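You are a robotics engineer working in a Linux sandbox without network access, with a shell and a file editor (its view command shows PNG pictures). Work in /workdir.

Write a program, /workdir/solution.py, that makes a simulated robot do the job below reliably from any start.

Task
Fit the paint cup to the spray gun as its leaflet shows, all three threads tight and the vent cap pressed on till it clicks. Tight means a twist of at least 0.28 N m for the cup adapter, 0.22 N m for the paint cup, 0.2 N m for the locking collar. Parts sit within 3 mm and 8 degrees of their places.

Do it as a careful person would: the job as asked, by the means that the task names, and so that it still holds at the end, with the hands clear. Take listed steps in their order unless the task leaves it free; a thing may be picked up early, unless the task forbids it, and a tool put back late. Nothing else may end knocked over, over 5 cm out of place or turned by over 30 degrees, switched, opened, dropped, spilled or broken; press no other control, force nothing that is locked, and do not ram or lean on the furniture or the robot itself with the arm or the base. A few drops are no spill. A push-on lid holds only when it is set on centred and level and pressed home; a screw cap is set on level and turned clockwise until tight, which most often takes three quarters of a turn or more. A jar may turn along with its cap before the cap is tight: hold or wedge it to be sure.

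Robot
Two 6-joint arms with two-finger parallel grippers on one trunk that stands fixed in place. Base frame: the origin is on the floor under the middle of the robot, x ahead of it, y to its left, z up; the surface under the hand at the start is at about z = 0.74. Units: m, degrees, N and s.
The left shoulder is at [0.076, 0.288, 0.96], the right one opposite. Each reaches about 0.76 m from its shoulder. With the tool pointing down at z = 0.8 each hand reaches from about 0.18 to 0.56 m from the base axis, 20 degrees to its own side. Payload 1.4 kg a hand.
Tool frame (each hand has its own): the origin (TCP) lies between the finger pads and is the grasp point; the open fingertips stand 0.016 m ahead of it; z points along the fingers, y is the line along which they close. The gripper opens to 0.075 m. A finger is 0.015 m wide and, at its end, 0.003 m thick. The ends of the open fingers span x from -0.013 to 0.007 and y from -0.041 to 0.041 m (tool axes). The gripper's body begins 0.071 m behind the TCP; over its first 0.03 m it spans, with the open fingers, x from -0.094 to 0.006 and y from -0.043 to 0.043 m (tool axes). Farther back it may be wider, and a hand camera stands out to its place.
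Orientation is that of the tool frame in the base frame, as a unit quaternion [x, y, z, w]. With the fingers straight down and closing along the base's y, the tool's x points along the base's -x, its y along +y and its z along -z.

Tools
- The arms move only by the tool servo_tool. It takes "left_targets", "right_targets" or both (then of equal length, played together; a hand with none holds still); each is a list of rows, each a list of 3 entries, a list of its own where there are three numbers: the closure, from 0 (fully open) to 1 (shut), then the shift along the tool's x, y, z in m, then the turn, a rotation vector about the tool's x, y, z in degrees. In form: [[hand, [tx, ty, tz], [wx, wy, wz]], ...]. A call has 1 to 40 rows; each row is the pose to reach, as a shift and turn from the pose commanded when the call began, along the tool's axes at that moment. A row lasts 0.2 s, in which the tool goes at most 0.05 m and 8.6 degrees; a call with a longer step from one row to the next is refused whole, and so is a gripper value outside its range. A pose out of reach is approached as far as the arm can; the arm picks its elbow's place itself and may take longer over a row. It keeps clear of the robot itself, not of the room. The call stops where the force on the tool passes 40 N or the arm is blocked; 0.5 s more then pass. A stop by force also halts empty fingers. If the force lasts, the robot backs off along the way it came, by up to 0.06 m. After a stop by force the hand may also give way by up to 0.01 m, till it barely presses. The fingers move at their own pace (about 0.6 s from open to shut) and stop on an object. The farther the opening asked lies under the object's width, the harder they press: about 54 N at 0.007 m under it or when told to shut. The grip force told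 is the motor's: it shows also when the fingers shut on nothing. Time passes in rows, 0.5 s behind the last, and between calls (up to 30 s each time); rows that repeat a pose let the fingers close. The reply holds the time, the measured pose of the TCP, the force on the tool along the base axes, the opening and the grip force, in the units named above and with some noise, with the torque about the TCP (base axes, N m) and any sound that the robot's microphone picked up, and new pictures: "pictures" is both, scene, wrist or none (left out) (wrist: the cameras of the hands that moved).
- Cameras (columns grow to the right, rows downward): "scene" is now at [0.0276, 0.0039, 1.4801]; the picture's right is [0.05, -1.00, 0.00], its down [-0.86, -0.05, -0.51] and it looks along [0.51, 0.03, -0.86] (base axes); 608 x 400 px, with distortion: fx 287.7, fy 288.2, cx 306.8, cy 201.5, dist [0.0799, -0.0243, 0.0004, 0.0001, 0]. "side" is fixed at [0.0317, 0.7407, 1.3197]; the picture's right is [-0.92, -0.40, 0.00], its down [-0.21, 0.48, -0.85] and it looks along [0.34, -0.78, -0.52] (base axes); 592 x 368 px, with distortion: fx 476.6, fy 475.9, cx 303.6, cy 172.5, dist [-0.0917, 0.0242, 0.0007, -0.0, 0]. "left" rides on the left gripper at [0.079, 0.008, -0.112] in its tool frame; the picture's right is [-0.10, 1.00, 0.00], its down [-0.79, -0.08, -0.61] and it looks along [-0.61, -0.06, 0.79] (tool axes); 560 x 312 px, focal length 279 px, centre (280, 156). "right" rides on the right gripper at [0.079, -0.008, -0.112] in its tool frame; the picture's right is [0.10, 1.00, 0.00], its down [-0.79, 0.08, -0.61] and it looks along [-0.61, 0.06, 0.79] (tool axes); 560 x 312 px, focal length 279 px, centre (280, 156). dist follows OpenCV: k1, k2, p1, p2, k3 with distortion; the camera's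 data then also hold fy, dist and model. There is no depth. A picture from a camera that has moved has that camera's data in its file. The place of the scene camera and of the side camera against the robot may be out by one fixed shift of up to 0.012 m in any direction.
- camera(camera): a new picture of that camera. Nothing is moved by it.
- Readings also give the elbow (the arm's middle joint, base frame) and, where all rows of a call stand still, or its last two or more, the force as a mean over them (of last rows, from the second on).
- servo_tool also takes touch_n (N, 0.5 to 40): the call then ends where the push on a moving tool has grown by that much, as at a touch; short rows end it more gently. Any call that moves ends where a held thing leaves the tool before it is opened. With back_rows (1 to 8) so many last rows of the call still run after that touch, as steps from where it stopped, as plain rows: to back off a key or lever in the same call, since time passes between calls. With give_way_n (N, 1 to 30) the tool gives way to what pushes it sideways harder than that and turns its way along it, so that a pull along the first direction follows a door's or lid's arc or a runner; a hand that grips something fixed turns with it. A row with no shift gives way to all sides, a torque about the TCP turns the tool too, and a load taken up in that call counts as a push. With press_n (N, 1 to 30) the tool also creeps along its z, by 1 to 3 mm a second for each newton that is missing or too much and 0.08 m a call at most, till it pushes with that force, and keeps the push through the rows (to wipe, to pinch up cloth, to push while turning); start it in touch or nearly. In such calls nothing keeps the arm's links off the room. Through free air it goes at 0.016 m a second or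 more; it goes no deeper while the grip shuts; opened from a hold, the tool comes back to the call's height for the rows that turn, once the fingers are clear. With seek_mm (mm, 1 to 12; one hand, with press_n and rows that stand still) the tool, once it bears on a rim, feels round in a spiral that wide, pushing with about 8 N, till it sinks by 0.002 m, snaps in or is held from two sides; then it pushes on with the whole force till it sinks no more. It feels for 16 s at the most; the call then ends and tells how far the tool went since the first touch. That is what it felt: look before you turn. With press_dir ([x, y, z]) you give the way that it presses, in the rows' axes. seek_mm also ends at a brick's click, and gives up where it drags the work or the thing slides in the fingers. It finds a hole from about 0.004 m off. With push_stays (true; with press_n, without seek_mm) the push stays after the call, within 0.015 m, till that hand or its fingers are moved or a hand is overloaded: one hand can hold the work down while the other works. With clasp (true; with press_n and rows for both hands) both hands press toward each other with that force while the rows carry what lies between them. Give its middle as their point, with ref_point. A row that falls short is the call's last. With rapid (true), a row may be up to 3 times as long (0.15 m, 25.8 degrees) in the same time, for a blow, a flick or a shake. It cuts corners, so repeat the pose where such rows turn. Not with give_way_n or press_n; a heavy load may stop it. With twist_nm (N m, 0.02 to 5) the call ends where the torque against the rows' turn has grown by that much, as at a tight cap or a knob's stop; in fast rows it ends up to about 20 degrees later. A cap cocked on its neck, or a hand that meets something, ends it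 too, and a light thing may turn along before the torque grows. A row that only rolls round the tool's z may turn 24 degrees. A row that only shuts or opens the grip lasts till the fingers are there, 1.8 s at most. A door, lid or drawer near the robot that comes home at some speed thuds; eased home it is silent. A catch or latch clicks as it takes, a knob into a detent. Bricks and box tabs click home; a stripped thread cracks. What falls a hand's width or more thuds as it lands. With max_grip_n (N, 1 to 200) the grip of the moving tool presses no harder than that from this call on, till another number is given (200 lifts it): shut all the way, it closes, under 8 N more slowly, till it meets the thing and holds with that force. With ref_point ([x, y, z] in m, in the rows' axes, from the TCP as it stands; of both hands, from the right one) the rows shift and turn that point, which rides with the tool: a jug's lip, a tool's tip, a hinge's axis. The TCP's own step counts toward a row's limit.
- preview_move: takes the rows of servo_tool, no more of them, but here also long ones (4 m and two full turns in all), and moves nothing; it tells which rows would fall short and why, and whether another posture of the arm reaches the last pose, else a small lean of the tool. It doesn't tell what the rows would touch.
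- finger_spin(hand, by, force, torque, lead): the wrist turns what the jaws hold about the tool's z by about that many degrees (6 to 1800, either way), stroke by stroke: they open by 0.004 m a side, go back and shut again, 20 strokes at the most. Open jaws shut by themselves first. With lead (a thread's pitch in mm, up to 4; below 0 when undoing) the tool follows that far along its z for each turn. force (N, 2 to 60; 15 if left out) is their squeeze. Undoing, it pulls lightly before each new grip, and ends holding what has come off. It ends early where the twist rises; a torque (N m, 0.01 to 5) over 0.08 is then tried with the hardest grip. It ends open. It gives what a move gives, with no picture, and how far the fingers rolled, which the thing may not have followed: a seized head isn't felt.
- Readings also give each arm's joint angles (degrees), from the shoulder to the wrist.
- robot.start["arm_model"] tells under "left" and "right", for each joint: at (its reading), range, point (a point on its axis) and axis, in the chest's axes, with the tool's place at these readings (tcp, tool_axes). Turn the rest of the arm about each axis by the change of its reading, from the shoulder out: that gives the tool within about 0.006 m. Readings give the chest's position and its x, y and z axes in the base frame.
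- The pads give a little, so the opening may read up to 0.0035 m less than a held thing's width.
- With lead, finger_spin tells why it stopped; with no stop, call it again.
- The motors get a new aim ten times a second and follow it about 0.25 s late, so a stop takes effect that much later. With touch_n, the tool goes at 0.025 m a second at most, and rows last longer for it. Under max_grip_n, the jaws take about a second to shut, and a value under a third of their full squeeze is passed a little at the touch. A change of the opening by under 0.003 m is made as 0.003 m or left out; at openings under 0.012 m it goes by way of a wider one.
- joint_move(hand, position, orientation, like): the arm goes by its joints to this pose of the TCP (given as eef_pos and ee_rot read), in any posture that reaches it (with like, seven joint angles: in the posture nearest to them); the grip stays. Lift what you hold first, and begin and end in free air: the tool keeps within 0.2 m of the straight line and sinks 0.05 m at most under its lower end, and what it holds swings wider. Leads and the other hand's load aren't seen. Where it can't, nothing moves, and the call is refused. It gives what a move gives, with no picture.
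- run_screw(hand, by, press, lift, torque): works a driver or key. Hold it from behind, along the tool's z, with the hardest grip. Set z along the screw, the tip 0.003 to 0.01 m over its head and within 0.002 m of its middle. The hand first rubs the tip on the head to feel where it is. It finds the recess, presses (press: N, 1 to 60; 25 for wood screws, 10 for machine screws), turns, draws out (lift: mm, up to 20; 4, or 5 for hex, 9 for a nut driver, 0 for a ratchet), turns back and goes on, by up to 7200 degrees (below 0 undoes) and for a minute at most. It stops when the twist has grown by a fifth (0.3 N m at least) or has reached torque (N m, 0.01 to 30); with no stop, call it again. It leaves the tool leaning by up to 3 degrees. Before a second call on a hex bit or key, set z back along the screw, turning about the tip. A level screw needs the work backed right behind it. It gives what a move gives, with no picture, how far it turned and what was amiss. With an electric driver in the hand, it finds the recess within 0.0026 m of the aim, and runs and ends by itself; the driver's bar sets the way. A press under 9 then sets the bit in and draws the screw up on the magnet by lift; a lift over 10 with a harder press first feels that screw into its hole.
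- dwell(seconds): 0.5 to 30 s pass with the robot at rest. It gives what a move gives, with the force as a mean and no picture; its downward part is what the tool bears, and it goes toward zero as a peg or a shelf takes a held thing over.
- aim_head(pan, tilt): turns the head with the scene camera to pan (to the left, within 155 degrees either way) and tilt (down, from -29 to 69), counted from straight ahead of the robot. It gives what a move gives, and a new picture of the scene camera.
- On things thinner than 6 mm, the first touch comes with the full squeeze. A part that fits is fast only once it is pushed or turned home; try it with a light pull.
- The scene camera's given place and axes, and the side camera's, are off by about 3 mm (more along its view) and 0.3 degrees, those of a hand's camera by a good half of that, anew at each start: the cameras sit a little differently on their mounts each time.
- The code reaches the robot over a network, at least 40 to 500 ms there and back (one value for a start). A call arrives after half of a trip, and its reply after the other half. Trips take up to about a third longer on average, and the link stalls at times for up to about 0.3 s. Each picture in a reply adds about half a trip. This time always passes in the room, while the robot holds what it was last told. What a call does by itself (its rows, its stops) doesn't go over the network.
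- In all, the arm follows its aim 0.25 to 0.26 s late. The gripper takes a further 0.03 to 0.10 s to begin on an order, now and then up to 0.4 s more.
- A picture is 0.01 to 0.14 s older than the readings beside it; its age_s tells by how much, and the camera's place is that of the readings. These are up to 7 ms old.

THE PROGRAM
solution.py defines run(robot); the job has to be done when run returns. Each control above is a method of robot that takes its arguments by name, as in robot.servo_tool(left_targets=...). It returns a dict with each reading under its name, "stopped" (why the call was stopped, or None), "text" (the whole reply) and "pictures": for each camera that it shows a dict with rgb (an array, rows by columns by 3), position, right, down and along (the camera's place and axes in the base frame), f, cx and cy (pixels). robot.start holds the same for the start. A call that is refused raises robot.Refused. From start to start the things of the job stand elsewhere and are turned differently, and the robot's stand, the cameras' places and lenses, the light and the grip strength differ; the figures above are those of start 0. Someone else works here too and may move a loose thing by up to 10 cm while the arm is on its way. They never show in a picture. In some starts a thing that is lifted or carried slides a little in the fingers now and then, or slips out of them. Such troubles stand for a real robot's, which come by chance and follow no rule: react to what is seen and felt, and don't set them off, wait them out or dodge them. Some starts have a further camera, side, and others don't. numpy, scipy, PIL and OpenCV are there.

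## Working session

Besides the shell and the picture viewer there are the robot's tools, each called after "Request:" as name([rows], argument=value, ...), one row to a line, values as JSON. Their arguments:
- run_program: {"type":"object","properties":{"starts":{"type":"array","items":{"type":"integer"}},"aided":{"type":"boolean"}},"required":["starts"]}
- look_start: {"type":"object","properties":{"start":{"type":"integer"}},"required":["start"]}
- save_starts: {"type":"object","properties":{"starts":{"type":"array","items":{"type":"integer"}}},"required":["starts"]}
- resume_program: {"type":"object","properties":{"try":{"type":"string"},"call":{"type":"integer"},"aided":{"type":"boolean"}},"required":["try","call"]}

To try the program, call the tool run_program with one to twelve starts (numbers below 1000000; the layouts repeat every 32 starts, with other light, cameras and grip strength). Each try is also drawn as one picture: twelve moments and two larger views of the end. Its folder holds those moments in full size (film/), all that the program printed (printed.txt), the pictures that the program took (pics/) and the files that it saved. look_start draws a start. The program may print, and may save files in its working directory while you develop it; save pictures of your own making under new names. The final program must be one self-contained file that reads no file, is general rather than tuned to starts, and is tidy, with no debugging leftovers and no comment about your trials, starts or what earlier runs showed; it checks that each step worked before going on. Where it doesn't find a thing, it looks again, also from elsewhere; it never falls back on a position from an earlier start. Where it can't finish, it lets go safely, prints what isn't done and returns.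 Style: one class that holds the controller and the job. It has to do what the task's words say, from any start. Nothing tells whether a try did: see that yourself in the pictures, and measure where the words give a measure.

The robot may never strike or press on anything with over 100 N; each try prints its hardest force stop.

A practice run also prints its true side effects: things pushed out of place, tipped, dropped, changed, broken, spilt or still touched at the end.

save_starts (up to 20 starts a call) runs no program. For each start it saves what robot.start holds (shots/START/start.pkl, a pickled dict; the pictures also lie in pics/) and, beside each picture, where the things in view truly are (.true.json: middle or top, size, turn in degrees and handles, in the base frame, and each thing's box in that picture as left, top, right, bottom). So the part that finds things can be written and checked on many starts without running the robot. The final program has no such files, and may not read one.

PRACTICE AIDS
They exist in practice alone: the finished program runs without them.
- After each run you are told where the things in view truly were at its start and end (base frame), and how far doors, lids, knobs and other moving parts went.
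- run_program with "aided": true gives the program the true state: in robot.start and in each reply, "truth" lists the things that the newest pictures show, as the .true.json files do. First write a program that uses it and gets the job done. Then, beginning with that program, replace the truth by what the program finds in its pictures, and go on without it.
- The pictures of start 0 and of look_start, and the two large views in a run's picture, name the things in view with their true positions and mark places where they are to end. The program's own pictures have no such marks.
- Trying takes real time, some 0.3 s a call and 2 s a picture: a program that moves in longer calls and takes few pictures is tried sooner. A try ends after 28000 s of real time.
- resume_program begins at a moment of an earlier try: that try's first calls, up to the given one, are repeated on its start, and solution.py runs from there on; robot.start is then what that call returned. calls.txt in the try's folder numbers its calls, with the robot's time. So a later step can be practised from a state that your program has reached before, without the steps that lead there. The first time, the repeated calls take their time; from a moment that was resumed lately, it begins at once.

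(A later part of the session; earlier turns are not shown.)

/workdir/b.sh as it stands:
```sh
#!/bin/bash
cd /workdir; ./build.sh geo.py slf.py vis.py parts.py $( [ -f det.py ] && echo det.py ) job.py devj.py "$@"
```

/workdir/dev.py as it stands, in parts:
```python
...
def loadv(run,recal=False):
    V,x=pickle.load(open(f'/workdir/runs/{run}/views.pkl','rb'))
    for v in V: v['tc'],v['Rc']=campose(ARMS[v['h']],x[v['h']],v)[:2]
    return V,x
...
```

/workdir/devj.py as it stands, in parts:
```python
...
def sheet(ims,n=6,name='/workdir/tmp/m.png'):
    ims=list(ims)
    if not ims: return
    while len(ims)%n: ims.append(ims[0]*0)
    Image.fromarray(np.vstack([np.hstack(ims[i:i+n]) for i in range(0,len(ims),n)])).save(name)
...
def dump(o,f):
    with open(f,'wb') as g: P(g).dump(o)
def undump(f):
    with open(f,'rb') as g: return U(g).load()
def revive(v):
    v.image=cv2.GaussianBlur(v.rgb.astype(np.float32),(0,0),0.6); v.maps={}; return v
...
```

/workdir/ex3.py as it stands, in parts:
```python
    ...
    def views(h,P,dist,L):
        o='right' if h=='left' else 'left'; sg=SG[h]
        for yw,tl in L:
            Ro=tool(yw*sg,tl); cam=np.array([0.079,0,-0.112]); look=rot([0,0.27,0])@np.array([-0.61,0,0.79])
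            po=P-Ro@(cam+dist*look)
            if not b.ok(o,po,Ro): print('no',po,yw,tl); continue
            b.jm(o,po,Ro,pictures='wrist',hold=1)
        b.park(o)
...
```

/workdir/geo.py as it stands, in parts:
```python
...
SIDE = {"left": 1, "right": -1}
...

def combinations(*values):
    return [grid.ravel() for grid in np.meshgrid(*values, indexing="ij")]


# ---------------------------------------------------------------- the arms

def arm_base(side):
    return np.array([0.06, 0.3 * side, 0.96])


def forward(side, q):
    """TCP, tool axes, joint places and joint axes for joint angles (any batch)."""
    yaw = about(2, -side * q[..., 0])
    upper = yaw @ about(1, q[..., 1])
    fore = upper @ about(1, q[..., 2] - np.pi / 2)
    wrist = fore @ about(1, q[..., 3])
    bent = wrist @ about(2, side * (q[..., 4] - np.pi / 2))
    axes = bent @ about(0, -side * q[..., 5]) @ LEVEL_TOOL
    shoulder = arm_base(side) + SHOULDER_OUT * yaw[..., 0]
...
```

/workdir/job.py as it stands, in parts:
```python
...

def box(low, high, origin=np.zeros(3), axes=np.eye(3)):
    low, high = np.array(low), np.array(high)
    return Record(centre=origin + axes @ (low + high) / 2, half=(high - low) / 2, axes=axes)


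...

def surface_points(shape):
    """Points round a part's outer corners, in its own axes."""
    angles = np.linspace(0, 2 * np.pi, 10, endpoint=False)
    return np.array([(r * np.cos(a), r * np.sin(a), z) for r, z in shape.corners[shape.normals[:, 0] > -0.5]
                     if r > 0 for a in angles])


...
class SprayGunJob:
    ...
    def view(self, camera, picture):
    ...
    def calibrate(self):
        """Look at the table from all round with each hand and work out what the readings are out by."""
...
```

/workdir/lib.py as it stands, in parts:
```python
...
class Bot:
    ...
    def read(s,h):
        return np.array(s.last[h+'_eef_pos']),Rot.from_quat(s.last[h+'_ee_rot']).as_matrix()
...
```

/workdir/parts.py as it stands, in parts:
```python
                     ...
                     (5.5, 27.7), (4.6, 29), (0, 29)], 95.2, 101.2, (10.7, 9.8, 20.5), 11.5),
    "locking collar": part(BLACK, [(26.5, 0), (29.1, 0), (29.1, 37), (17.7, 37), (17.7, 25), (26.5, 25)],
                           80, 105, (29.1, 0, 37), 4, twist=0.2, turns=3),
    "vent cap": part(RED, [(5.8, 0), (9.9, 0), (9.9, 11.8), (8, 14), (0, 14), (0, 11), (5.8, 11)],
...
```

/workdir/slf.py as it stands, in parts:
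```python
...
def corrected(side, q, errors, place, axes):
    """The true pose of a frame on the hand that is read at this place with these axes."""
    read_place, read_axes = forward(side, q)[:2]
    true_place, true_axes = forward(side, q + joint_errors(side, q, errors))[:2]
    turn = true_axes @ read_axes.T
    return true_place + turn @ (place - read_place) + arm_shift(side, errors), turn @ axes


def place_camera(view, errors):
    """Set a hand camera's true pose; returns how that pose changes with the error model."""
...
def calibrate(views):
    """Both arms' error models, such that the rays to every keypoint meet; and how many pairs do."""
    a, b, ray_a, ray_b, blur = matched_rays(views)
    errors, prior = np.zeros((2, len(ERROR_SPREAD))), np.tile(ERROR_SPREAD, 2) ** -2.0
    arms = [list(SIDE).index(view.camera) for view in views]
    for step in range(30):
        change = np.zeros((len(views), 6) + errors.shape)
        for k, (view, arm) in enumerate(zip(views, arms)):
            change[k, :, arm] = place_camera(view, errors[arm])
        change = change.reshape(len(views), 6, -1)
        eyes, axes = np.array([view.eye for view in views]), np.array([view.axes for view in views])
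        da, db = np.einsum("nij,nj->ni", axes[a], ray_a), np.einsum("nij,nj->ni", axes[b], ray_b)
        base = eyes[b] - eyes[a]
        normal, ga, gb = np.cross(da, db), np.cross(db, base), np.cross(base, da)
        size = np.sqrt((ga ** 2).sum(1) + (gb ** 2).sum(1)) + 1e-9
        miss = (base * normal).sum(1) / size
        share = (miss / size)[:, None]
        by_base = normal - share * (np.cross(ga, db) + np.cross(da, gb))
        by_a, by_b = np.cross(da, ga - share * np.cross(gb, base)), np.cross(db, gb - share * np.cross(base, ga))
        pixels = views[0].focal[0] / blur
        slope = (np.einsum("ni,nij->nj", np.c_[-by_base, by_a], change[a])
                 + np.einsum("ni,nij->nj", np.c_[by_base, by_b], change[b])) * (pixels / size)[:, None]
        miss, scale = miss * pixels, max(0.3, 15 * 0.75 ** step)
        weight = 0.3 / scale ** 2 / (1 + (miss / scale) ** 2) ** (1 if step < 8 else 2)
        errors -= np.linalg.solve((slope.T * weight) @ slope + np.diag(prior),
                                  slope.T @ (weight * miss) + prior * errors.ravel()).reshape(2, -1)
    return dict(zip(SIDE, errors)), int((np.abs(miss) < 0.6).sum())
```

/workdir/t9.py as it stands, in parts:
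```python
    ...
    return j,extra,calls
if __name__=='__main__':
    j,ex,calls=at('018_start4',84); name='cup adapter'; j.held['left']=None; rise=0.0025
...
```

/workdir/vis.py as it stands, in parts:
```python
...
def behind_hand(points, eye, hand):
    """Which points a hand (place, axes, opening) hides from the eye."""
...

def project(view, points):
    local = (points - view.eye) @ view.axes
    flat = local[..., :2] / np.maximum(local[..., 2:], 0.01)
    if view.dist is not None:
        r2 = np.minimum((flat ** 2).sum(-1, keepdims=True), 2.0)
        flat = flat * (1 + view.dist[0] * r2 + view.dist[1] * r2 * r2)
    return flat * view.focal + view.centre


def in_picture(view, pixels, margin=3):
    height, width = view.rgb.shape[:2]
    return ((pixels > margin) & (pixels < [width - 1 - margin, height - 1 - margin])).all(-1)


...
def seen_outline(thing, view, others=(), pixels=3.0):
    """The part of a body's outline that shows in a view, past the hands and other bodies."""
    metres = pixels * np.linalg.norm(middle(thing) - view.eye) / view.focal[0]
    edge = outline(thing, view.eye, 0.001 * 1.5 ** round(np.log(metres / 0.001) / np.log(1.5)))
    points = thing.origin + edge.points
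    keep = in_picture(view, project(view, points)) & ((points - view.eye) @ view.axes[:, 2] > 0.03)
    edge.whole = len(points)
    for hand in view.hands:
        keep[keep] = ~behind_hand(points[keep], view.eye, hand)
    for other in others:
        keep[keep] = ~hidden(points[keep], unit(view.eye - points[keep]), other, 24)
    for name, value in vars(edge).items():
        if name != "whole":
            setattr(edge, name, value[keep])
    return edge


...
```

Request:
run_program(starts=[100,101,102,103,104,105,106,107,108,109,110,111], aided=true)

```text
start 100: the program ran to its end; ended at 62 s after 57 calls; force stops 0; side effects: none; picture: runs/020_start100/film.png
truly, at the start (base frame, m): sealing ring middle [0.463, 0.169, 0.753], turned -56.0 degrees; plug filter middle [0.289, 0.086, 0.761], turned 178.0 degrees; cup liner middle [0.337, 0.351, 0.771], turned 131.0 degrees; paint strainer middle [0.499, -0.193, 0.757], turned -7.0 degrees; cup lid middle [0.33, -0.093, 0.763], turned 57.0 degrees; cup adapter middle [0.395, 0.147, 0.762], turned 95.0 degrees; paint cup middle [0.251, 0.025, 0.78], turned -136.0 degrees; locking collar middle [0.496, -0.101, 0.767], turned -81.0 degrees; vent cap middle [0.46, -0.274, 0.756], turned 125.0 degrees; spray gun middle [0.397, 0.036, 0.817], turned -90.0 degrees; gun parts board middle [0.377, 0.053, 0.791], turned -90.0 degrees; spray gun leaflet middle [0.661, 0.047, 0.873], turned -91.0 degrees
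truly, at the end (base frame, m): sealing ring middle [0.463, 0.169, 0.753], turned -56.0 degrees; plug filter middle [0.289, 0.086, 0.761], turned 178.0 degrees; cup liner middle [0.337, 0.351, 0.771], turned 131.0 degrees; paint strainer middle [0.499, -0.193, 0.757], turned -7.0 degrees; cup lid middle [0.33, -0.093, 0.763], turned 57.0 degrees; cup adapter middle [0.395, 0.147, 0.762], turned 95.0 degrees; paint cup middle [0.251, 0.025, 0.78], turned -136.0 degrees; locking collar middle [0.496, -0.101, 0.767], turned -81.0 degrees; vent cap middle [0.46, -0.274, 0.756], turned 125.0 degrees; spray gun middle [0.397, 0.036, 0.817], turned -90.0 degrees; gun parts board middle [0.377, 0.053, 0.791], turned -90.0 degrees

start 101: the program ran to its end; ended at 70 s after 57 calls; force stops 0; side effects: none; picture: runs/020_start101/film.png
truly, at the start (base frame, m): sealing ring middle [0.463, 0.211, 0.753], turned -108.0 degrees; plug filter middle [0.523, 0.427, 0.761], turned -97.0 degrees; cup liner middle [0.467, 0.47, 0.767], turned -146.0 degrees; paint strainer middle [0.567, -0.257, 0.754], turned 16.0 degrees; cup lid middle [0.58, -0.029, 0.763], turned 118.0 degrees; cup adapter middle [0.424, 0.357, 0.762], turned 100.0 degrees; paint cup middle [0.647, 0.068, 0.767], turned -147.0 degrees; locking collar middle [0.417, 0.062, 0.767], turned -149.0 degrees; vent cap middle [0.425, -0.098, 0.756], turned 2.0 degrees; spray gun middle [0.497, 0.086, 0.817], turned -90.0 degrees; gun parts board middle [0.477, 0.103, 0.791], turned -90.0 degrees
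truly, at the end (base frame, m): sealing ring middle [0.463, 0.211, 0.753], turned -108.0 degrees; plug filter middle [0.523, 0.427, 0.761], turned -97.0 degrees; cup liner middle [0.467, 0.47, 0.767], turned -146.0 degrees; paint strainer middle [0.567, -0.257, 0.754], turned 16.0 degrees; cup lid middle [0.58, -0.029, 0.763], turned 118.0 degrees; cup adapter middle [0.424, 0.357, 0.762], turned 100.0 degrees; paint cup middle [0.647, 0.068, 0.767], turned -147.0 degrees; locking collar middle [0.417, 0.062, 0.767], turned -149.0 degrees; vent cap middle [0.425, -0.098, 0.756], turned 2.0 degrees; spray gun middle [0.497, 0.086, 0.817], turned -90.0 degrees; gun parts board middle [0.477, 0.103, 0.791], turned -90.0 degrees

start 102: the program ran to its end; ended at 74 s after 57 calls; force stops 0; side effects: none; picture: runs/020_start102/film.png
truly, at the start (base frame, m): sealing ring middle [0.347, -0.101, 0.753], turned 87.0 degrees; plug filter middle [0.385, 0.361, 0.752], turned -25.0 degrees; cup liner middle [0.376, 0.162, 0.771], turned 106.0 degrees; paint strainer middle [0.24, 0.119, 0.755], turned -30.0 degrees; cup lid middle [0.277, -0.359, 0.759], turned -16.0 degrees; cup adapter middle [0.283, 0.209, 0.762], turned -64.0 degrees; paint cup middle [0.273, 0.338, 0.78], turned -145.0 degrees; locking collar middle [0.298, -0.031, 0.767], turned 78.0 degrees; vent cap middle [0.496, -0.219, 0.756], turned -108.0 degrees; spray gun middle [0.397, -0.014, 0.817], turned -90.0 degrees; gun parts board middle [0.377, 0.003, 0.791], turned -90.0 degrees
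truly, at the end (base frame, m): sealing ring middle [0.347, -0.101, 0.753], turned 87.0 degrees; plug filter middle [0.385, 0.361, 0.752], turned -25.0 degrees; cup liner middle [0.376, 0.162, 0.771], turned 106.0 degrees; paint strainer middle [0.24, 0.119, 0.755], turned -30.0 degrees; cup lid middle [0.277, -0.359, 0.759], turned -16.0 degrees; cup adapter middle [0.283, 0.209, 0.762], turned -64.0 degrees; paint cup middle [0.347, 0.295, 0.78], turned -153.0 degrees; locking collar middle [0.298, -0.031, 0.767], turned 78.0 degrees; vent cap middle [0.496, -0.219, 0.756], turned -108.0 degrees; spray gun middle [0.397, -0.014, 0.817], turned -90.0 degrees; gun parts board middle [0.377, 0.003, 0.791], turned -90.0 degrees

start 103: the program ran to its end; ended at 66 s after 57 calls; force stops 0; side effects: none; picture: runs/020_start103/film.png
truly, at the start (base frame, m): sealing ring middle [0.266, 0.097, 0.753], turned 39.0 degrees; plug filter middle [0.393, 0.398, 0.761], turned -128.0 degrees; cup liner middle [0.399, 0.259, 0.771], turned -40.0 degrees; paint strainer middle [0.505, -0.284, 0.757], turned -115.0 degrees; cup lid middle [0.272, -0.28, 0.763], turned -104.0 degrees; cup adapter middle [0.315, 0.029, 0.762], turned 78.0 degrees; paint cup middle [0.562, 0.188, 0.765], turned -98.0 degrees; locking collar middle [0.424, -0.098, 0.767], turned -105.0 degrees; vent cap middle [0.432, -0.333, 0.747], turned -81.0 degrees; spray gun middle [0.397, 0.036, 0.817], turned -90.0 degrees; gun parts board middle [0.377, 0.053, 0.791], turned -90.0 degrees; spray gun leaflet middle [0.685, -0.03, 0.873], turned -91.0 degrees
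truly, at the end (base frame, m): sealing ring middle [0.266, 0.097, 0.753], turned 39.0 degrees; plug filter middle [0.393, 0.398, 0.761], turned -128.0 degrees; cup liner middle [0.399, 0.259, 0.771], turned -40.0 degrees; paint strainer middle [0.505, -0.284, 0.757], turned -115.0 degrees; cup lid middle [0.272, -0.28, 0.763], turned -104.0 degrees; cup adapter middle [0.315, 0.029, 0.762], turned 78.0 degrees; paint cup middle [0.562, 0.188, 0.765], turned -98.0 degrees; locking collar middle [0.424, -0.098, 0.767], turned -105.0 degrees; vent cap middle [0.432, -0.333, 0.747], turned -81.0 degrees; spray gun middle [0.397, 0.036, 0.817], turned -90.0 degrees; gun parts board middle [0.377, 0.053, 0.791], turned -90.0 degrees

start 104: the program ran to its end; ended at 64 s after 57 calls; force stops 0; side effects: none; picture: runs/020_start104/film.png
truly, at the start (base frame, m): sealing ring middle [0.346, 0.321, 0.753], turned -139.0 degrees; plug filter middle [0.284, 0.299, 0.761], turned -117.0 degrees; cup liner middle [0.232, 0.161, 0.768], turned 91.0 degrees; paint strainer middle [0.434, -0.356, 0.754], turned -35.0 degrees; cup lid middle [0.501, -0.143, 0.763], turned 121.0 degrees; cup adapter middle [0.502, 0.175, 0.762], turned 41.0 degrees; paint cup middle [0.284, 0.033, 0.78], turned 46.0 degrees; locking collar middle [0.233, -0.196, 0.765], turned -93.0 degrees; vent cap middle [0.328, -0.104, 0.756], turned 44.0 degrees; spray gun middle [0.397, -0.014, 0.817], turned -90.0 degrees; gun parts board middle [0.377, 0.003, 0.791], turned -90.0 degrees; spray gun leaflet middle [0.664, -0.026, 0.873], turned -89.0 degrees
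truly, at the end (base frame, m): sealing ring middle [0.346, 0.321, 0.753], turned -139.0 degrees; plug filter middle [0.284, 0.299, 0.761], turned -117.0 degrees; cup liner middle [0.232, 0.161, 0.768], turned 91.0 degrees; paint strainer middle [0.434, -0.356, 0.754], turned -35.0 degrees; cup lid middle [0.501, -0.143, 0.763], turned 121.0 degrees; cup adapter middle [0.502, 0.175, 0.762], turned 41.0 degrees; paint cup middle [0.284, 0.033, 0.78], turned 46.0 degrees; locking collar middle [0.233, -0.196, 0.765], turned -93.0 degrees; vent cap middle [0.328, -0.104, 0.756], turned 44.0 degrees; spray gun middle [0.397, -0.014, 0.817], turned -90.0 degrees; gun parts board middle [0.377, 0.003, 0.791], turned -90.0 degrees

start 105: the program ran to its end; ended at 67 s after 57 calls; force stops 0; side effects: none; picture: runs/020_start105/film.png
truly, at the start (base frame, m): sealing ring middle [0.428, 0.366, 0.744], turned 52.0 degrees; plug filter middle [0.523, 0.124, 0.746], turned 111.0 degrees; cup liner middle [0.323, 0.15, 0.771], turned 166.0 degrees; paint strainer middle [0.239, -0.325, 0.755], turned 64.0 degrees; cup lid middle [0.326, -0.311, 0.763], turned -134.0 degrees; cup adapter middle [0.481, 0.274, 0.762], turned -174.0 degrees; paint cup middle [0.3, 0.035, 0.78], turned 54.0 degrees; locking collar middle [0.473, -0.34, 0.767], turned 24.0 degrees; vent cap middle [0.336, -0.084, 0.756], turned -157.0 degrees; spray gun middle [0.397, -0.014, 0.817], turned -90.0 degrees; gun parts board middle [0.377, 0.003, 0.791], turned -90.0 degrees; spray gun leaflet middle [0.633, 0.038, 0.873], turned -89.0 degrees
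truly, at the end (base frame, m): sealing ring middle [0.428, 0.366, 0.744], turned 52.0 degrees; plug filter middle [0.523, 0.124, 0.746], turned 111.0 degrees; cup liner middle [0.323, 0.15, 0.771], turned 166.0 degrees; paint strainer middle [0.239, -0.325, 0.755], turned 64.0 degrees; cup lid middle [0.326, -0.311, 0.763], turned -134.0 degrees; cup adapter middle [0.481, 0.274, 0.762], turned -174.0 degrees; paint cup middle [0.3, 0.035, 0.78], turned 54.0 degrees; locking collar middle [0.473, -0.34, 0.767], turned 24.0 degrees; vent cap middle [0.336, -0.084, 0.756], turned -157.0 degrees; spray gun middle [0.397, -0.014, 0.817], turned -90.0 degrees; gun parts board middle [0.377, 0.003, 0.791], turned -90.0 degrees

start 106: the program ran to its end; ended at 63 s after 57 calls; force stops 0; side effects: none; picture: runs/020_start106/film.png
truly, at the start (base frame, m): sealing ring middle [0.295, 0.092, 0.753], turned 1.0 degrees; plug filter middle [0.386, 0.326, 0.761], turned 6.0 degrees; cup liner middle [0.526, 0.265, 0.767], turned -9.0 degrees; paint strainer middle [0.311, -0.006, 0.757], turned 41.0 degrees; cup lid middle [0.287, -0.116, 0.763], turned 150.0 degrees; cup adapter middle [0.358, 0.403, 0.762], turned -179.0 degrees; paint cup middle [0.252, 0.364, 0.78], turned -156.0 degrees; locking collar middle [0.461, 0.105, 0.767], turned -165.0 degrees; vent cap middle [0.337, 0.135, 0.756], turned -47.0 degrees; spray gun middle [0.397, 0.086, 0.817], turned -90.0 degrees; gun parts board middle [0.377, 0.103, 0.791], turned -90.0 degrees
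truly, at the end (base frame, m): sealing ring middle [0.295, 0.092, 0.753], turned 1.0 degrees; plug filter middle [0.386, 0.326, 0.761], turned 6.0 degrees; cup liner middle [0.526, 0.265, 0.767], turned -9.0 degrees; paint strainer middle [0.311, -0.006, 0.757], turned 41.0 degrees; cup lid middle [0.287, -0.116, 0.763], turned 150.0 degrees; cup adapter middle [0.358, 0.403, 0.762], turned -179.0 degrees; paint cup middle [0.252, 0.364, 0.78], turned -156.0 degrees; locking collar middle [0.461, 0.105, 0.767], turned -165.0 degrees; vent cap middle [0.337, 0.135, 0.756], turned -47.0 degrees; spray gun middle [0.397, 0.086, 0.817], turned -90.0 degrees; gun parts board middle [0.377, 0.103, 0.791], turned -90.0 degrees

start 107: the program ran to its end; ended at 66 s after 57 calls; force stops 0; side effects: none; picture: runs/020_start107/film.png
truly, at the start (base frame, m): sealing ring middle [0.495, 0.217, 0.753], turned 8.0 degrees; plug filter middle [0.43, 0.34, 0.761], turned 108.0 degrees; cup liner middle [0.62, -0.015, 0.768], turned 138.0 degrees; paint strainer middle [0.44, 0.052, 0.757], turned -176.0 degrees; cup lid middle [0.62, -0.32, 0.759], turned -66.0 degrees; cup adapter middle [0.445, 0.272, 0.762], turned -43.0 degrees; paint cup middle [0.453, -0.157, 0.78], turned -133.0 degrees; locking collar middle [0.348, 0.062, 0.767], turned -10.0 degrees; vent cap middle [0.454, -0.293, 0.756], turned 87.0 degrees; spray gun middle [0.497, -0.014, 0.817], turned -90.0 degrees
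truly, at the end (base frame, m): sealing ring middle [0.495, 0.217, 0.753], turned 8.0 degrees; plug filter middle [0.43, 0.34, 0.761], turned 108.0 degrees; cup liner middle [0.62, -0.015, 0.768], turned 138.0 degrees; paint strainer middle [0.44, 0.052, 0.757], turned -176.0 degrees; cup lid middle [0.62, -0.32, 0.759], turned -66.0 degrees; cup adapter middle [0.445, 0.272, 0.762], turned -43.0 degrees; paint cup middle [0.453, -0.157, 0.78], turned -133.0 degrees; locking collar middle [0.348, 0.062, 0.767], turned -10.0 degrees; vent cap middle [0.454, -0.293, 0.756], turned 87.0 degrees; spray gun middle [0.497, -0.014, 0.817], turned -90.0 degrees; gun parts board middle [0.477, 0.003, 0.791], turned -90.0 degrees

start 108: the program ran to its end; ended at 65 s after 57 calls; force stops 0; side effects: none; picture: runs/020_start108/film.png
truly, at the start (base frame, m): sealing ring middle [0.398, -0.038, 0.753], turned 30.0 degrees; plug filter middle [0.511, 0.296, 0.761], turned 100.0 degrees; cup liner middle [0.635, 0.024, 0.771], turned 131.0 degrees; paint strainer middle [0.475, -0.295, 0.757], turned -65.0 degrees; cup lid middle [0.406, -0.183, 0.763], turned 178.0 degrees; cup adapter middle [0.673, 0.245, 0.757], turned 58.0 degrees; paint cup middle [0.504, 0.375, 0.78], turned 140.0 degrees; locking collar middle [0.435, 0.079, 0.767], turned 87.0 degrees; vent cap middle [0.538, -0.215, 0.756], turned 111.0 degrees; spray gun middle [0.547, 0.036, 0.817], turned -90.0 degrees; gun parts board middle [0.527, 0.053, 0.791], turned -90.0 degrees
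truly, at the end (base frame, m): sealing ring middle [0.398, -0.038, 0.753], turned 30.0 degrees; plug filter middle [0.511, 0.296, 0.761], turned 100.0 degrees; cup liner middle [0.635, 0.024, 0.771], turned 131.0 degrees; paint strainer middle [0.475, -0.295, 0.757], turned -65.0 degrees; cup lid middle [0.406, -0.183, 0.763], turned 178.0 degrees; cup adapter middle [0.673, 0.245, 0.757], turned 58.0 degrees; paint cup middle [0.504, 0.375, 0.78], turned 140.0 degrees; locking collar middle [0.435, 0.079, 0.767], turned 87.0 degrees; vent cap middle [0.538, -0.215, 0.756], turned 111.0 degrees; spray gun middle [0.547, 0.036, 0.817], turned -90.0 degrees; gun parts board middle [0.527, 0.053, 0.791], turned -90.0 degrees

start 109: the program ran to its end; ended at 73 s after 57 calls; force stops 0; side effects: none; picture: runs/020_start109/film.png
truly, at the start (base frame, m): sealing ring middle [0.3, 0.327, 0.753], turned -161.0 degrees; plug filter middle [0.491, 0.41, 0.761], turned -118.0 degrees; cup liner middle [0.303, 0.21, 0.771], turned -121.0 degrees; paint strainer middle [0.337, 0.068, 0.757], turned -94.0 degrees; cup lid middle [0.284, -0.139, 0.759], turned 61.0 degrees; cup adapter middle [0.433, 0.451, 0.762], turned -165.0 degrees; paint cup middle [0.387, 0.313, 0.78], turned -95.0 degrees; locking collar middle [0.544, 0.169, 0.767], turned 130.0 degrees; vent cap middle [0.52, -0.028, 0.756], turned -178.0 degrees; spray gun middle [0.447, 0.086, 0.817], turned -90.0 degrees; gun parts board middle [0.427, 0.103, 0.791], turned -90.0 degrees
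truly, at the end (base frame, m): sealing ring middle [0.3, 0.327, 0.753], turned -161.0 degrees; plug filter middle [0.491, 0.41, 0.761], turned -118.0 degrees; cup liner middle [0.303, 0.21, 0.771], turned -121.0 degrees; paint strainer middle [0.337, 0.068, 0.757], turned -94.0 degrees; cup lid middle [0.284, -0.139, 0.759], turned 61.0 degrees; cup adapter middle [0.433, 0.451, 0.762], turned -165.0 degrees; paint cup middle [0.387, 0.313, 0.78], turned -95.0 degrees; locking collar middle [0.544, 0.169, 0.767], turned 130.0 degrees; vent cap middle [0.52, -0.028, 0.756], turned -178.0 degrees; spray gun middle [0.447, 0.086, 0.817], turned -90.0 degrees; gun parts board middle [0.427, 0.103, 0.791], turned -90.0 degrees

start 110: the program ran to its end; ended at 87 s after 57 calls; force stops 0; side effects: none; picture: runs/020_start110/film.png
truly, at the start (base frame, m): sealing ring middle [0.513, 0.119, 0.75], turned 47.0 degrees; plug filter middle [0.248, 0.144, 0.761], turned 63.0 degrees; cup liner middle [0.447, 0.071, 0.771], turned -19.0 degrees; paint strainer middle [0.273, -0.296, 0.757], turned -16.0 degrees; cup lid middle [0.482, -0.345, 0.763], turned -96.0 degrees; cup adapter middle [0.233, -0.163, 0.757], turned -122.0 degrees; paint cup middle [0.259, 0.297, 0.78], turned 19.0 degrees; locking collar middle [0.322, -0.188, 0.767], turned 165.0 degrees; vent cap middle [0.341, -0.386, 0.756], turned 83.0 degrees; spray gun middle [0.397, -0.064, 0.817], turned -90.0 degrees; gun parts board middle [0.377, -0.047, 0.791], turned -90.0 degrees
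truly, at the end (base frame, m): sealing ring middle [0.513, 0.119, 0.75], turned 47.0 degrees; plug filter middle [0.248, 0.144, 0.761], turned 63.0 degrees; cup liner middle [0.447, 0.071, 0.771], turned -19.0 degrees; paint strainer middle [0.273, -0.296, 0.757], turned -16.0 degrees; cup lid middle [0.482, -0.345, 0.763], turned -96.0 degrees; cup adapter middle [0.233, -0.163, 0.757], turned -122.0 degrees; paint cup middle [0.259, 0.297, 0.78], turned 19.0 degrees; locking collar middle [0.322, -0.188, 0.767], turned 165.0 degrees; vent cap middle [0.341, -0.386, 0.756], turned 83.0 degrees; spray gun middle [0.397, -0.064, 0.817], turned -90.0 degrees; gun parts board middle [0.377, -0.047, 0.791], turned -90.0 degrees; spray gun leaflet middle [0.658, -0.123, 0.873], turned -95.0 degrees

start 111: the program ran to its end; ended at 77 s after 57 calls; force stops 0; side effects: none; picture: runs/020_start111/film.png
truly, at the start (base frame, m): sealing ring middle [0.579, 0.019, 0.753], turned 113.0 degrees; plug filter middle [0.334, 0.321, 0.752], turned 28.0 degrees; cup liner middle [0.402, 0.379, 0.771], turned 18.0 degrees; paint strainer middle [0.602, -0.166, 0.757], turned -115.0 degrees; cup lid middle [0.417, 0.058, 0.763], turned 164.0 degrees; cup adapter middle [0.427, 0.251, 0.762], turned -80.0 degrees; paint cup middle [0.565, 0.197, 0.78], turned 164.0 degrees; locking collar middle [0.368, -0.221, 0.767], turned 88.0 degrees; vent cap middle [0.579, 0.134, 0.756], turned -5.0 degrees; spray gun middle [0.497, 0.086, 0.817], turned -90.0 degrees; gun parts board middle [0.477, 0.103, 0.791], turned -90.0 degrees
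truly, at the end (base frame, m): sealing ring middle [0.579, 0.019, 0.753], turned 113.0 degrees; plug filter middle [0.334, 0.321, 0.752], turned 28.0 degrees; cup liner middle [0.402, 0.379, 0.771], turned 18.0 degrees; paint strainer middle [0.602, -0.166, 0.757], turned -115.0 degrees; cup lid middle [0.417, 0.058, 0.763], turned 164.0 degrees; cup adapter middle [0.427, 0.251, 0.762], turned -80.0 degrees; paint cup middle [0.565, 0.197, 0.78], turned 164.0 degrees; locking collar middle [0.368, -0.221, 0.767], turned 88.0 degrees; vent cap middle [0.579, 0.134, 0.756], turned -5.0 degrees; spray gun middle [0.497, 0.086, 0.817], turned -90.0 degrees; gun parts board middle [0.477, 0.103, 0.791], turned -90.0 degrees
```

```bash
cd /workdir; ls -la --time-style=full-iso runs/020_start*/log.txt | awk '{print $7,$9}'
```

```text
20:35:16.256004061 runs/020_start100/log.txt
20:36:19.952865278 runs/020_start101/log.txt
20:35:27.503572865 runs/020_start102/log.txt
20:35:51.061987407 runs/020_start103/log.txt
20:35:46.448515547 runs/020_start104/log.txt
20:36:22.923536619 runs/020_start105/log.txt
20:36:17.873375854 runs/020_start106/log.txt
20:35:51.509095354 runs/020_start107/log.txt
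20:35:50.826487253 runs/020_start108/log.txt
20:35:24.667420382 runs/020_start109/log.txt
20:36:38.829346717 runs/020_start110/log.txt
20:35:30.540215302 runs/020_start111/log.txt
```

```bash
cd /workdir && cat > d0.py <<'EOF'
from devj import *
import sys
def survey(run):
    vs=[revive(v) for v in undump(f'runs/{run}/views.pkl')]; errors,T=undump(f'runs/{run}/errors.pkl')
    for v in vs:
        if v.camera in SIDE:
            place_camera(v,errors[v.camera]); k=list(SIDE).index(v.camera); p,R,w=v.hands[k]
            v.hands[k]=(*corrected(SIDE[v.camera],v.q,errors[v.camera],*forward(SIDE[v.camera],v.q)[:2]),w)
    return vs[:16],vs[16],errors,T
if __name__=='__main__':
    vs,sc,e,T=survey(sys.argv[1])
    sheet([cv2.resize(v.rgb[::-1,::-1],(448,250),interpolation=cv2.INTER_AREA) for v in vs],4)
EOF
python3 d0.py 020_start101
```

```text
(no output)
```

View /workdir/tmp/m.png

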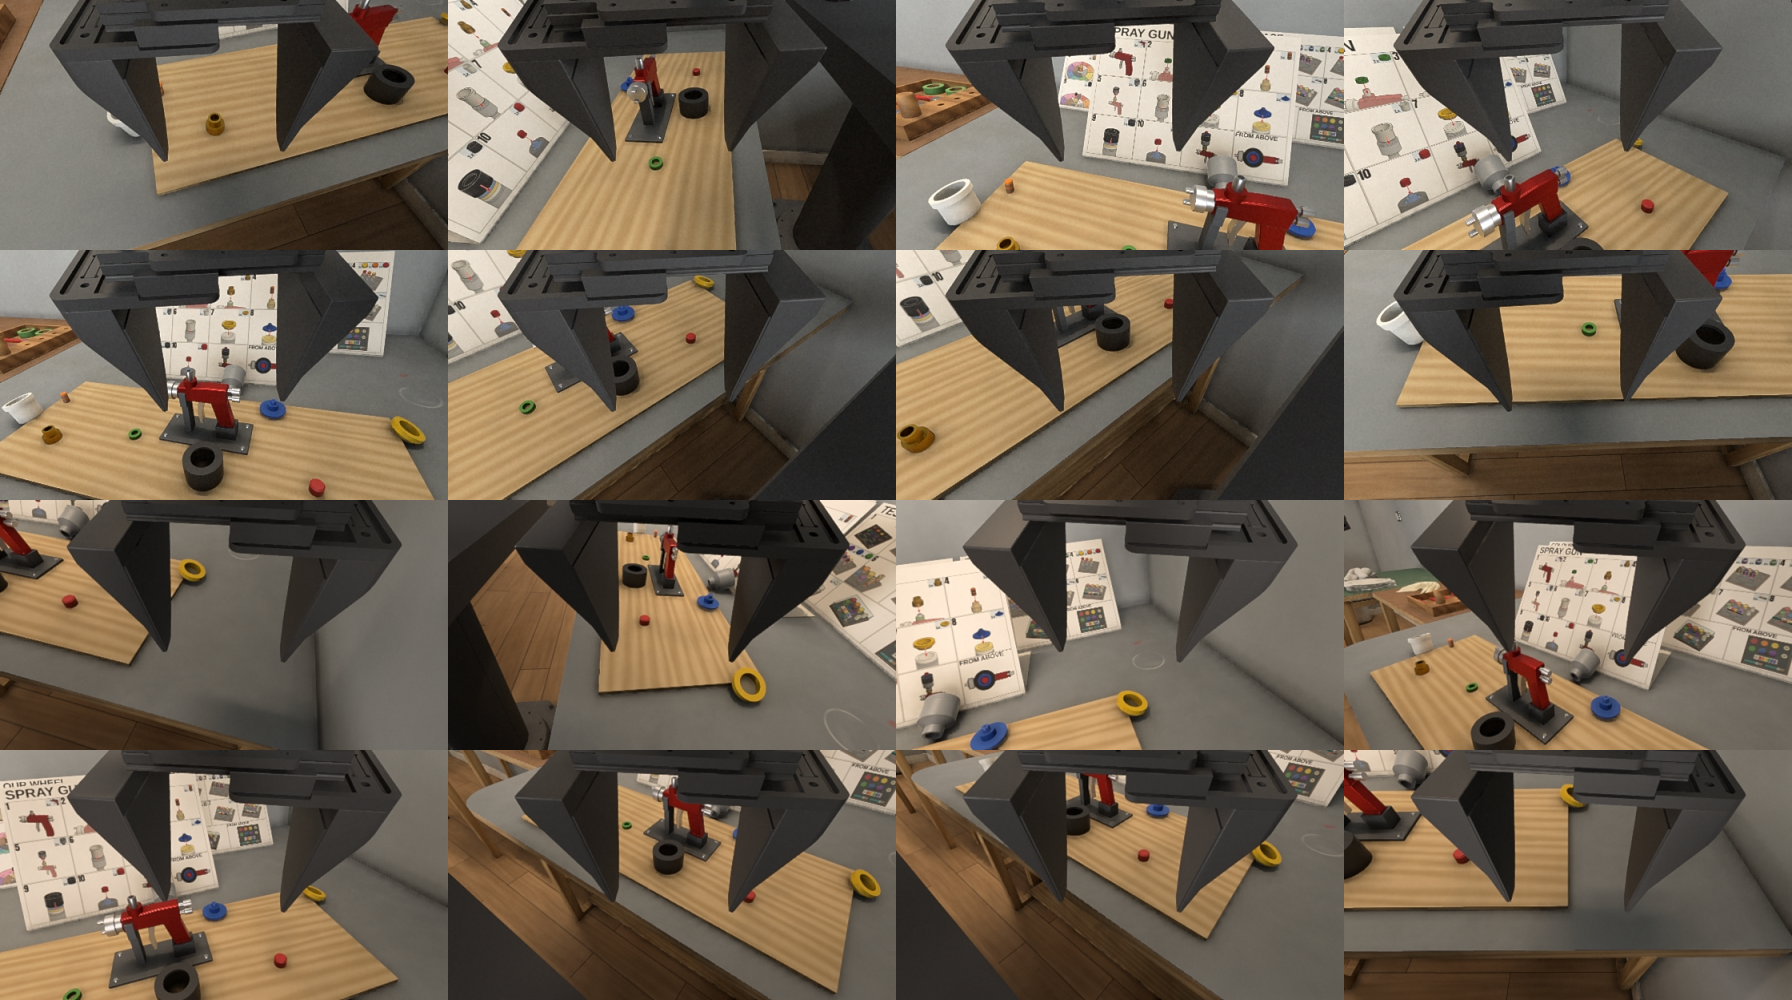

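```bash
cd /workdir && cp -r geo.py slf.py vis.py parts.py job.py devj.py old/ && python3 - <<'EOF'
s=open('geo.py').read()
s=s.replace('''def combinations(*values):
    return [grid.ravel() for grid in np.meshgrid(*values, indexing="ij")]
''','''def combinations(*values):
    return [grid.ravel() for grid in np.meshgrid(*values, indexing="ij")]


def box(low, high, origin=np.zeros(3), axes=np.eye(3)):
    low, high = np.array(low), np.array(high)
    return Record(centre=origin + axes @ (low + high) / 2, half=(high - low) / 2, axes=axes)


def box_distance(block, points):
    beyond = np.abs((points - block.centre) @ block.axes) - block.half
    return np.linalg.norm(np.maximum(beyond, 0), axis=-1) + np.minimum(beyond.max(-1), 0)


def segment_distance(a, b, points):
    share = np.clip(((points - a) * (b - a)).sum(-1) / ((b - a) ** 2).sum(-1), 0, 1)
    return np.linalg.norm(points - a - share[..., None] * (b - a), axis=-1)
''')
open('geo.py','w').write(s)
s=open('job.py').read()
a=s.index('def box(low'); b=s.index('def surface_points')
s=s[:a]+s[b:]
open('job.py','w').write(s)
s=open('vis.py').read()
s=s.replace('''def project(view, points):''','''def behind_box(points, eye, block):
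    start, way = (points - block.centre) @ block.axes, (eye - points) @ block.axes
    crossings = (np.array([[-1], [1]])[..., None] * (block.half - 0.003) - start) / (way + 1e-12)
    enter, leave = crossings.min(0).max(1), crossings.max(0).min(1)
    return (enter < leave) & (enter > 0) & (enter < 1)


def in_sight(view, points):
    """Which points show in a view, past the hands and the fixed things."""
    keep = in_picture(view, project(view, points)) & ((points - view.eye) @ view.axes[:, 2] > 0.03)
    for block in view.blocks:
        keep[keep] = ~behind_box(points[keep], view.eye, block)
    for hand in view.hands:
        near = segment_distance(view.eye, points, hand[0] - 0.04 * hand[1][:, 2]) < 0.14
        keep[keep & near] = ~behind_hand(points[keep & near], view.eye, hand)
    return keep


def project(view, points):''')
s=s.replace('''    keep = in_picture(view, project(view, points)) & ((points - view.eye) @ view.axes[:, 2] > 0.03)
    edge.whole = len(points)
    for hand in view.hands:
        keep[keep] = ~behind_hand(points[keep], view.eye, hand)
''','''    keep, edge.whole = in_sight(view, points), len(points)
''')
open('vis.py','w').write(s)
s=open('slf.py').read()
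s=s.replace('''    """Both arms' error models, such that the rays to every keypoint meet; and how many pairs do."""''','''    """Both arms' error models, such that the rays to every keypoint meet; and the points where they do."""''')
s=s.replace('''    return dict(zip(SIDE, errors)), int((np.abs(miss) < 0.6).sum())''','''    ranges = (np.cross(base, db) * normal).sum(1) / ((normal ** 2).sum(1) + 1e-12)
    good = (np.abs(miss) < 0.6) & (ranges > 0.05) & (np.linalg.norm(normal, axis=1) > 0.12)
    return dict(zip(SIDE, errors)), (eyes[a] + ranges[:, None] * da)[good]''')
open('slf.py','w').write(s)
s=open('parts.py').read()
s=s.replace('''(17.7, 37), (17.7, 25), (26.5, 25)],
                           80, 105, (29.1, 0, 37), 4, twist=0.2, turns=3),''','''(17.7, 37), (17.7, 32.5), (26.5, 32.5)],
                           72.5, 105, (29.1, 0, 37), 4, twist=0.2, turns=2),''')
open('parts.py','w').write(s)
s=open('d0.py').read()
s=s.replace("    for v in vs:\n        if v.camera","    for v in vs:\n        v.blocks=[]\n        if v.camera")
open('d0.py','w').write(s)
EOF
cat > d1.py <<'EOF'
from d0 import *
import matplotlib; 
EOF
python3 -c "import matplotlib" 2>&1 | tail -1
cat > d1.py <<'EOF'
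from d0 import *
ims=[]
for n in (100,101,105,107,108,110):
    vs,sc,e,T=survey(f'020_start{n}'); t=time.time(); e2,pts=calibrate(vs); g=np.array(T['spray gun']['centre'])
    dump(pts,f'runs/020_start{n}/points.pkl')
    print(n,len(pts),'%.1fs'%(time.time()-t),np.degrees(np.abs(e2['left']-e['left'])[:6].max()),T.get('spray gun leaflet'))
    im=np.zeros((400,600,3),np.uint8); p=pts-[g[0],g[1],0.74]
    for q in p:
        if abs(q[2])<0.5:
            c=(255,255,255) if q[2]<0.02 else (255,int(np.clip(255-q[2]*900,0,255)),0)
            x=q[0]-np.tan(np.radians(27))*max(q[2],0)
            cv2.circle(im,(int(300-q[1]*450),int(270-x*450)),1,c,-1)
    ims.append(im)
sheet(ims,3)
EOF
python3 d1.py
```

```text
ModuleNotFoundError: No module named 'matplotlib'
100 1120 1.0s 0.0 {'name': 'spray gun leaflet', 'centre': [0.661, 0.047, 0.873], 'size': [0.42, 0.193, 0.265], 'yaw': -91.0, 'tilt': 0, 'foot_top_z': [0.74, 1.005]}
101 1465 1.1s 8.806160774302112e-14 {'name': 'spray gun leaflet', 'centre': [0.772, 0.149, 0.873], 'size': [0.42, 0.193, 0.265], 'yaw': -87.0, 'tilt': 0, 'foot_top_z': [0.74, 1.005]}
105 763 0.8s 4.4130196205306295e-14 {'name': 'spray gun leaflet', 'centre': [0.633, 0.038, 0.873], 'size': [0.42, 0.193, 0.265], 'yaw': -89.0, 'tilt': 0, 'foot_top_z': [0.74, 1.005]}
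107 1298 1.1s 0.0 {'name': 'spray gun leaflet', 'centre': [0.78, -0.029, 0.873], 'size': [0.42, 0.193, 0.265], 'yaw': -90.0, 'tilt': 0, 'foot_top_z': [0.74, 1.005]}
108 786 0.8s 4.3732626870123355e-14 {'name': 'spray gun leaflet', 'centre': [0.828, 0.124, 0.873], 'size': [0.42, 0.193, 0.265], 'yaw': -91.0, 'tilt': 0, 'foot_top_z': [0.74, 1.005]}
110 1200 0.9s 1.422428537034211e-13 {'name': 'spray gun leaflet', 'centre': [0.658, -0.123, 0.873], 'size': [0.42, 0.193, 0.265], 'yaw': -95.0, 'tilt': 0, 'foot_top_z': [0.74, 1.005]}
```

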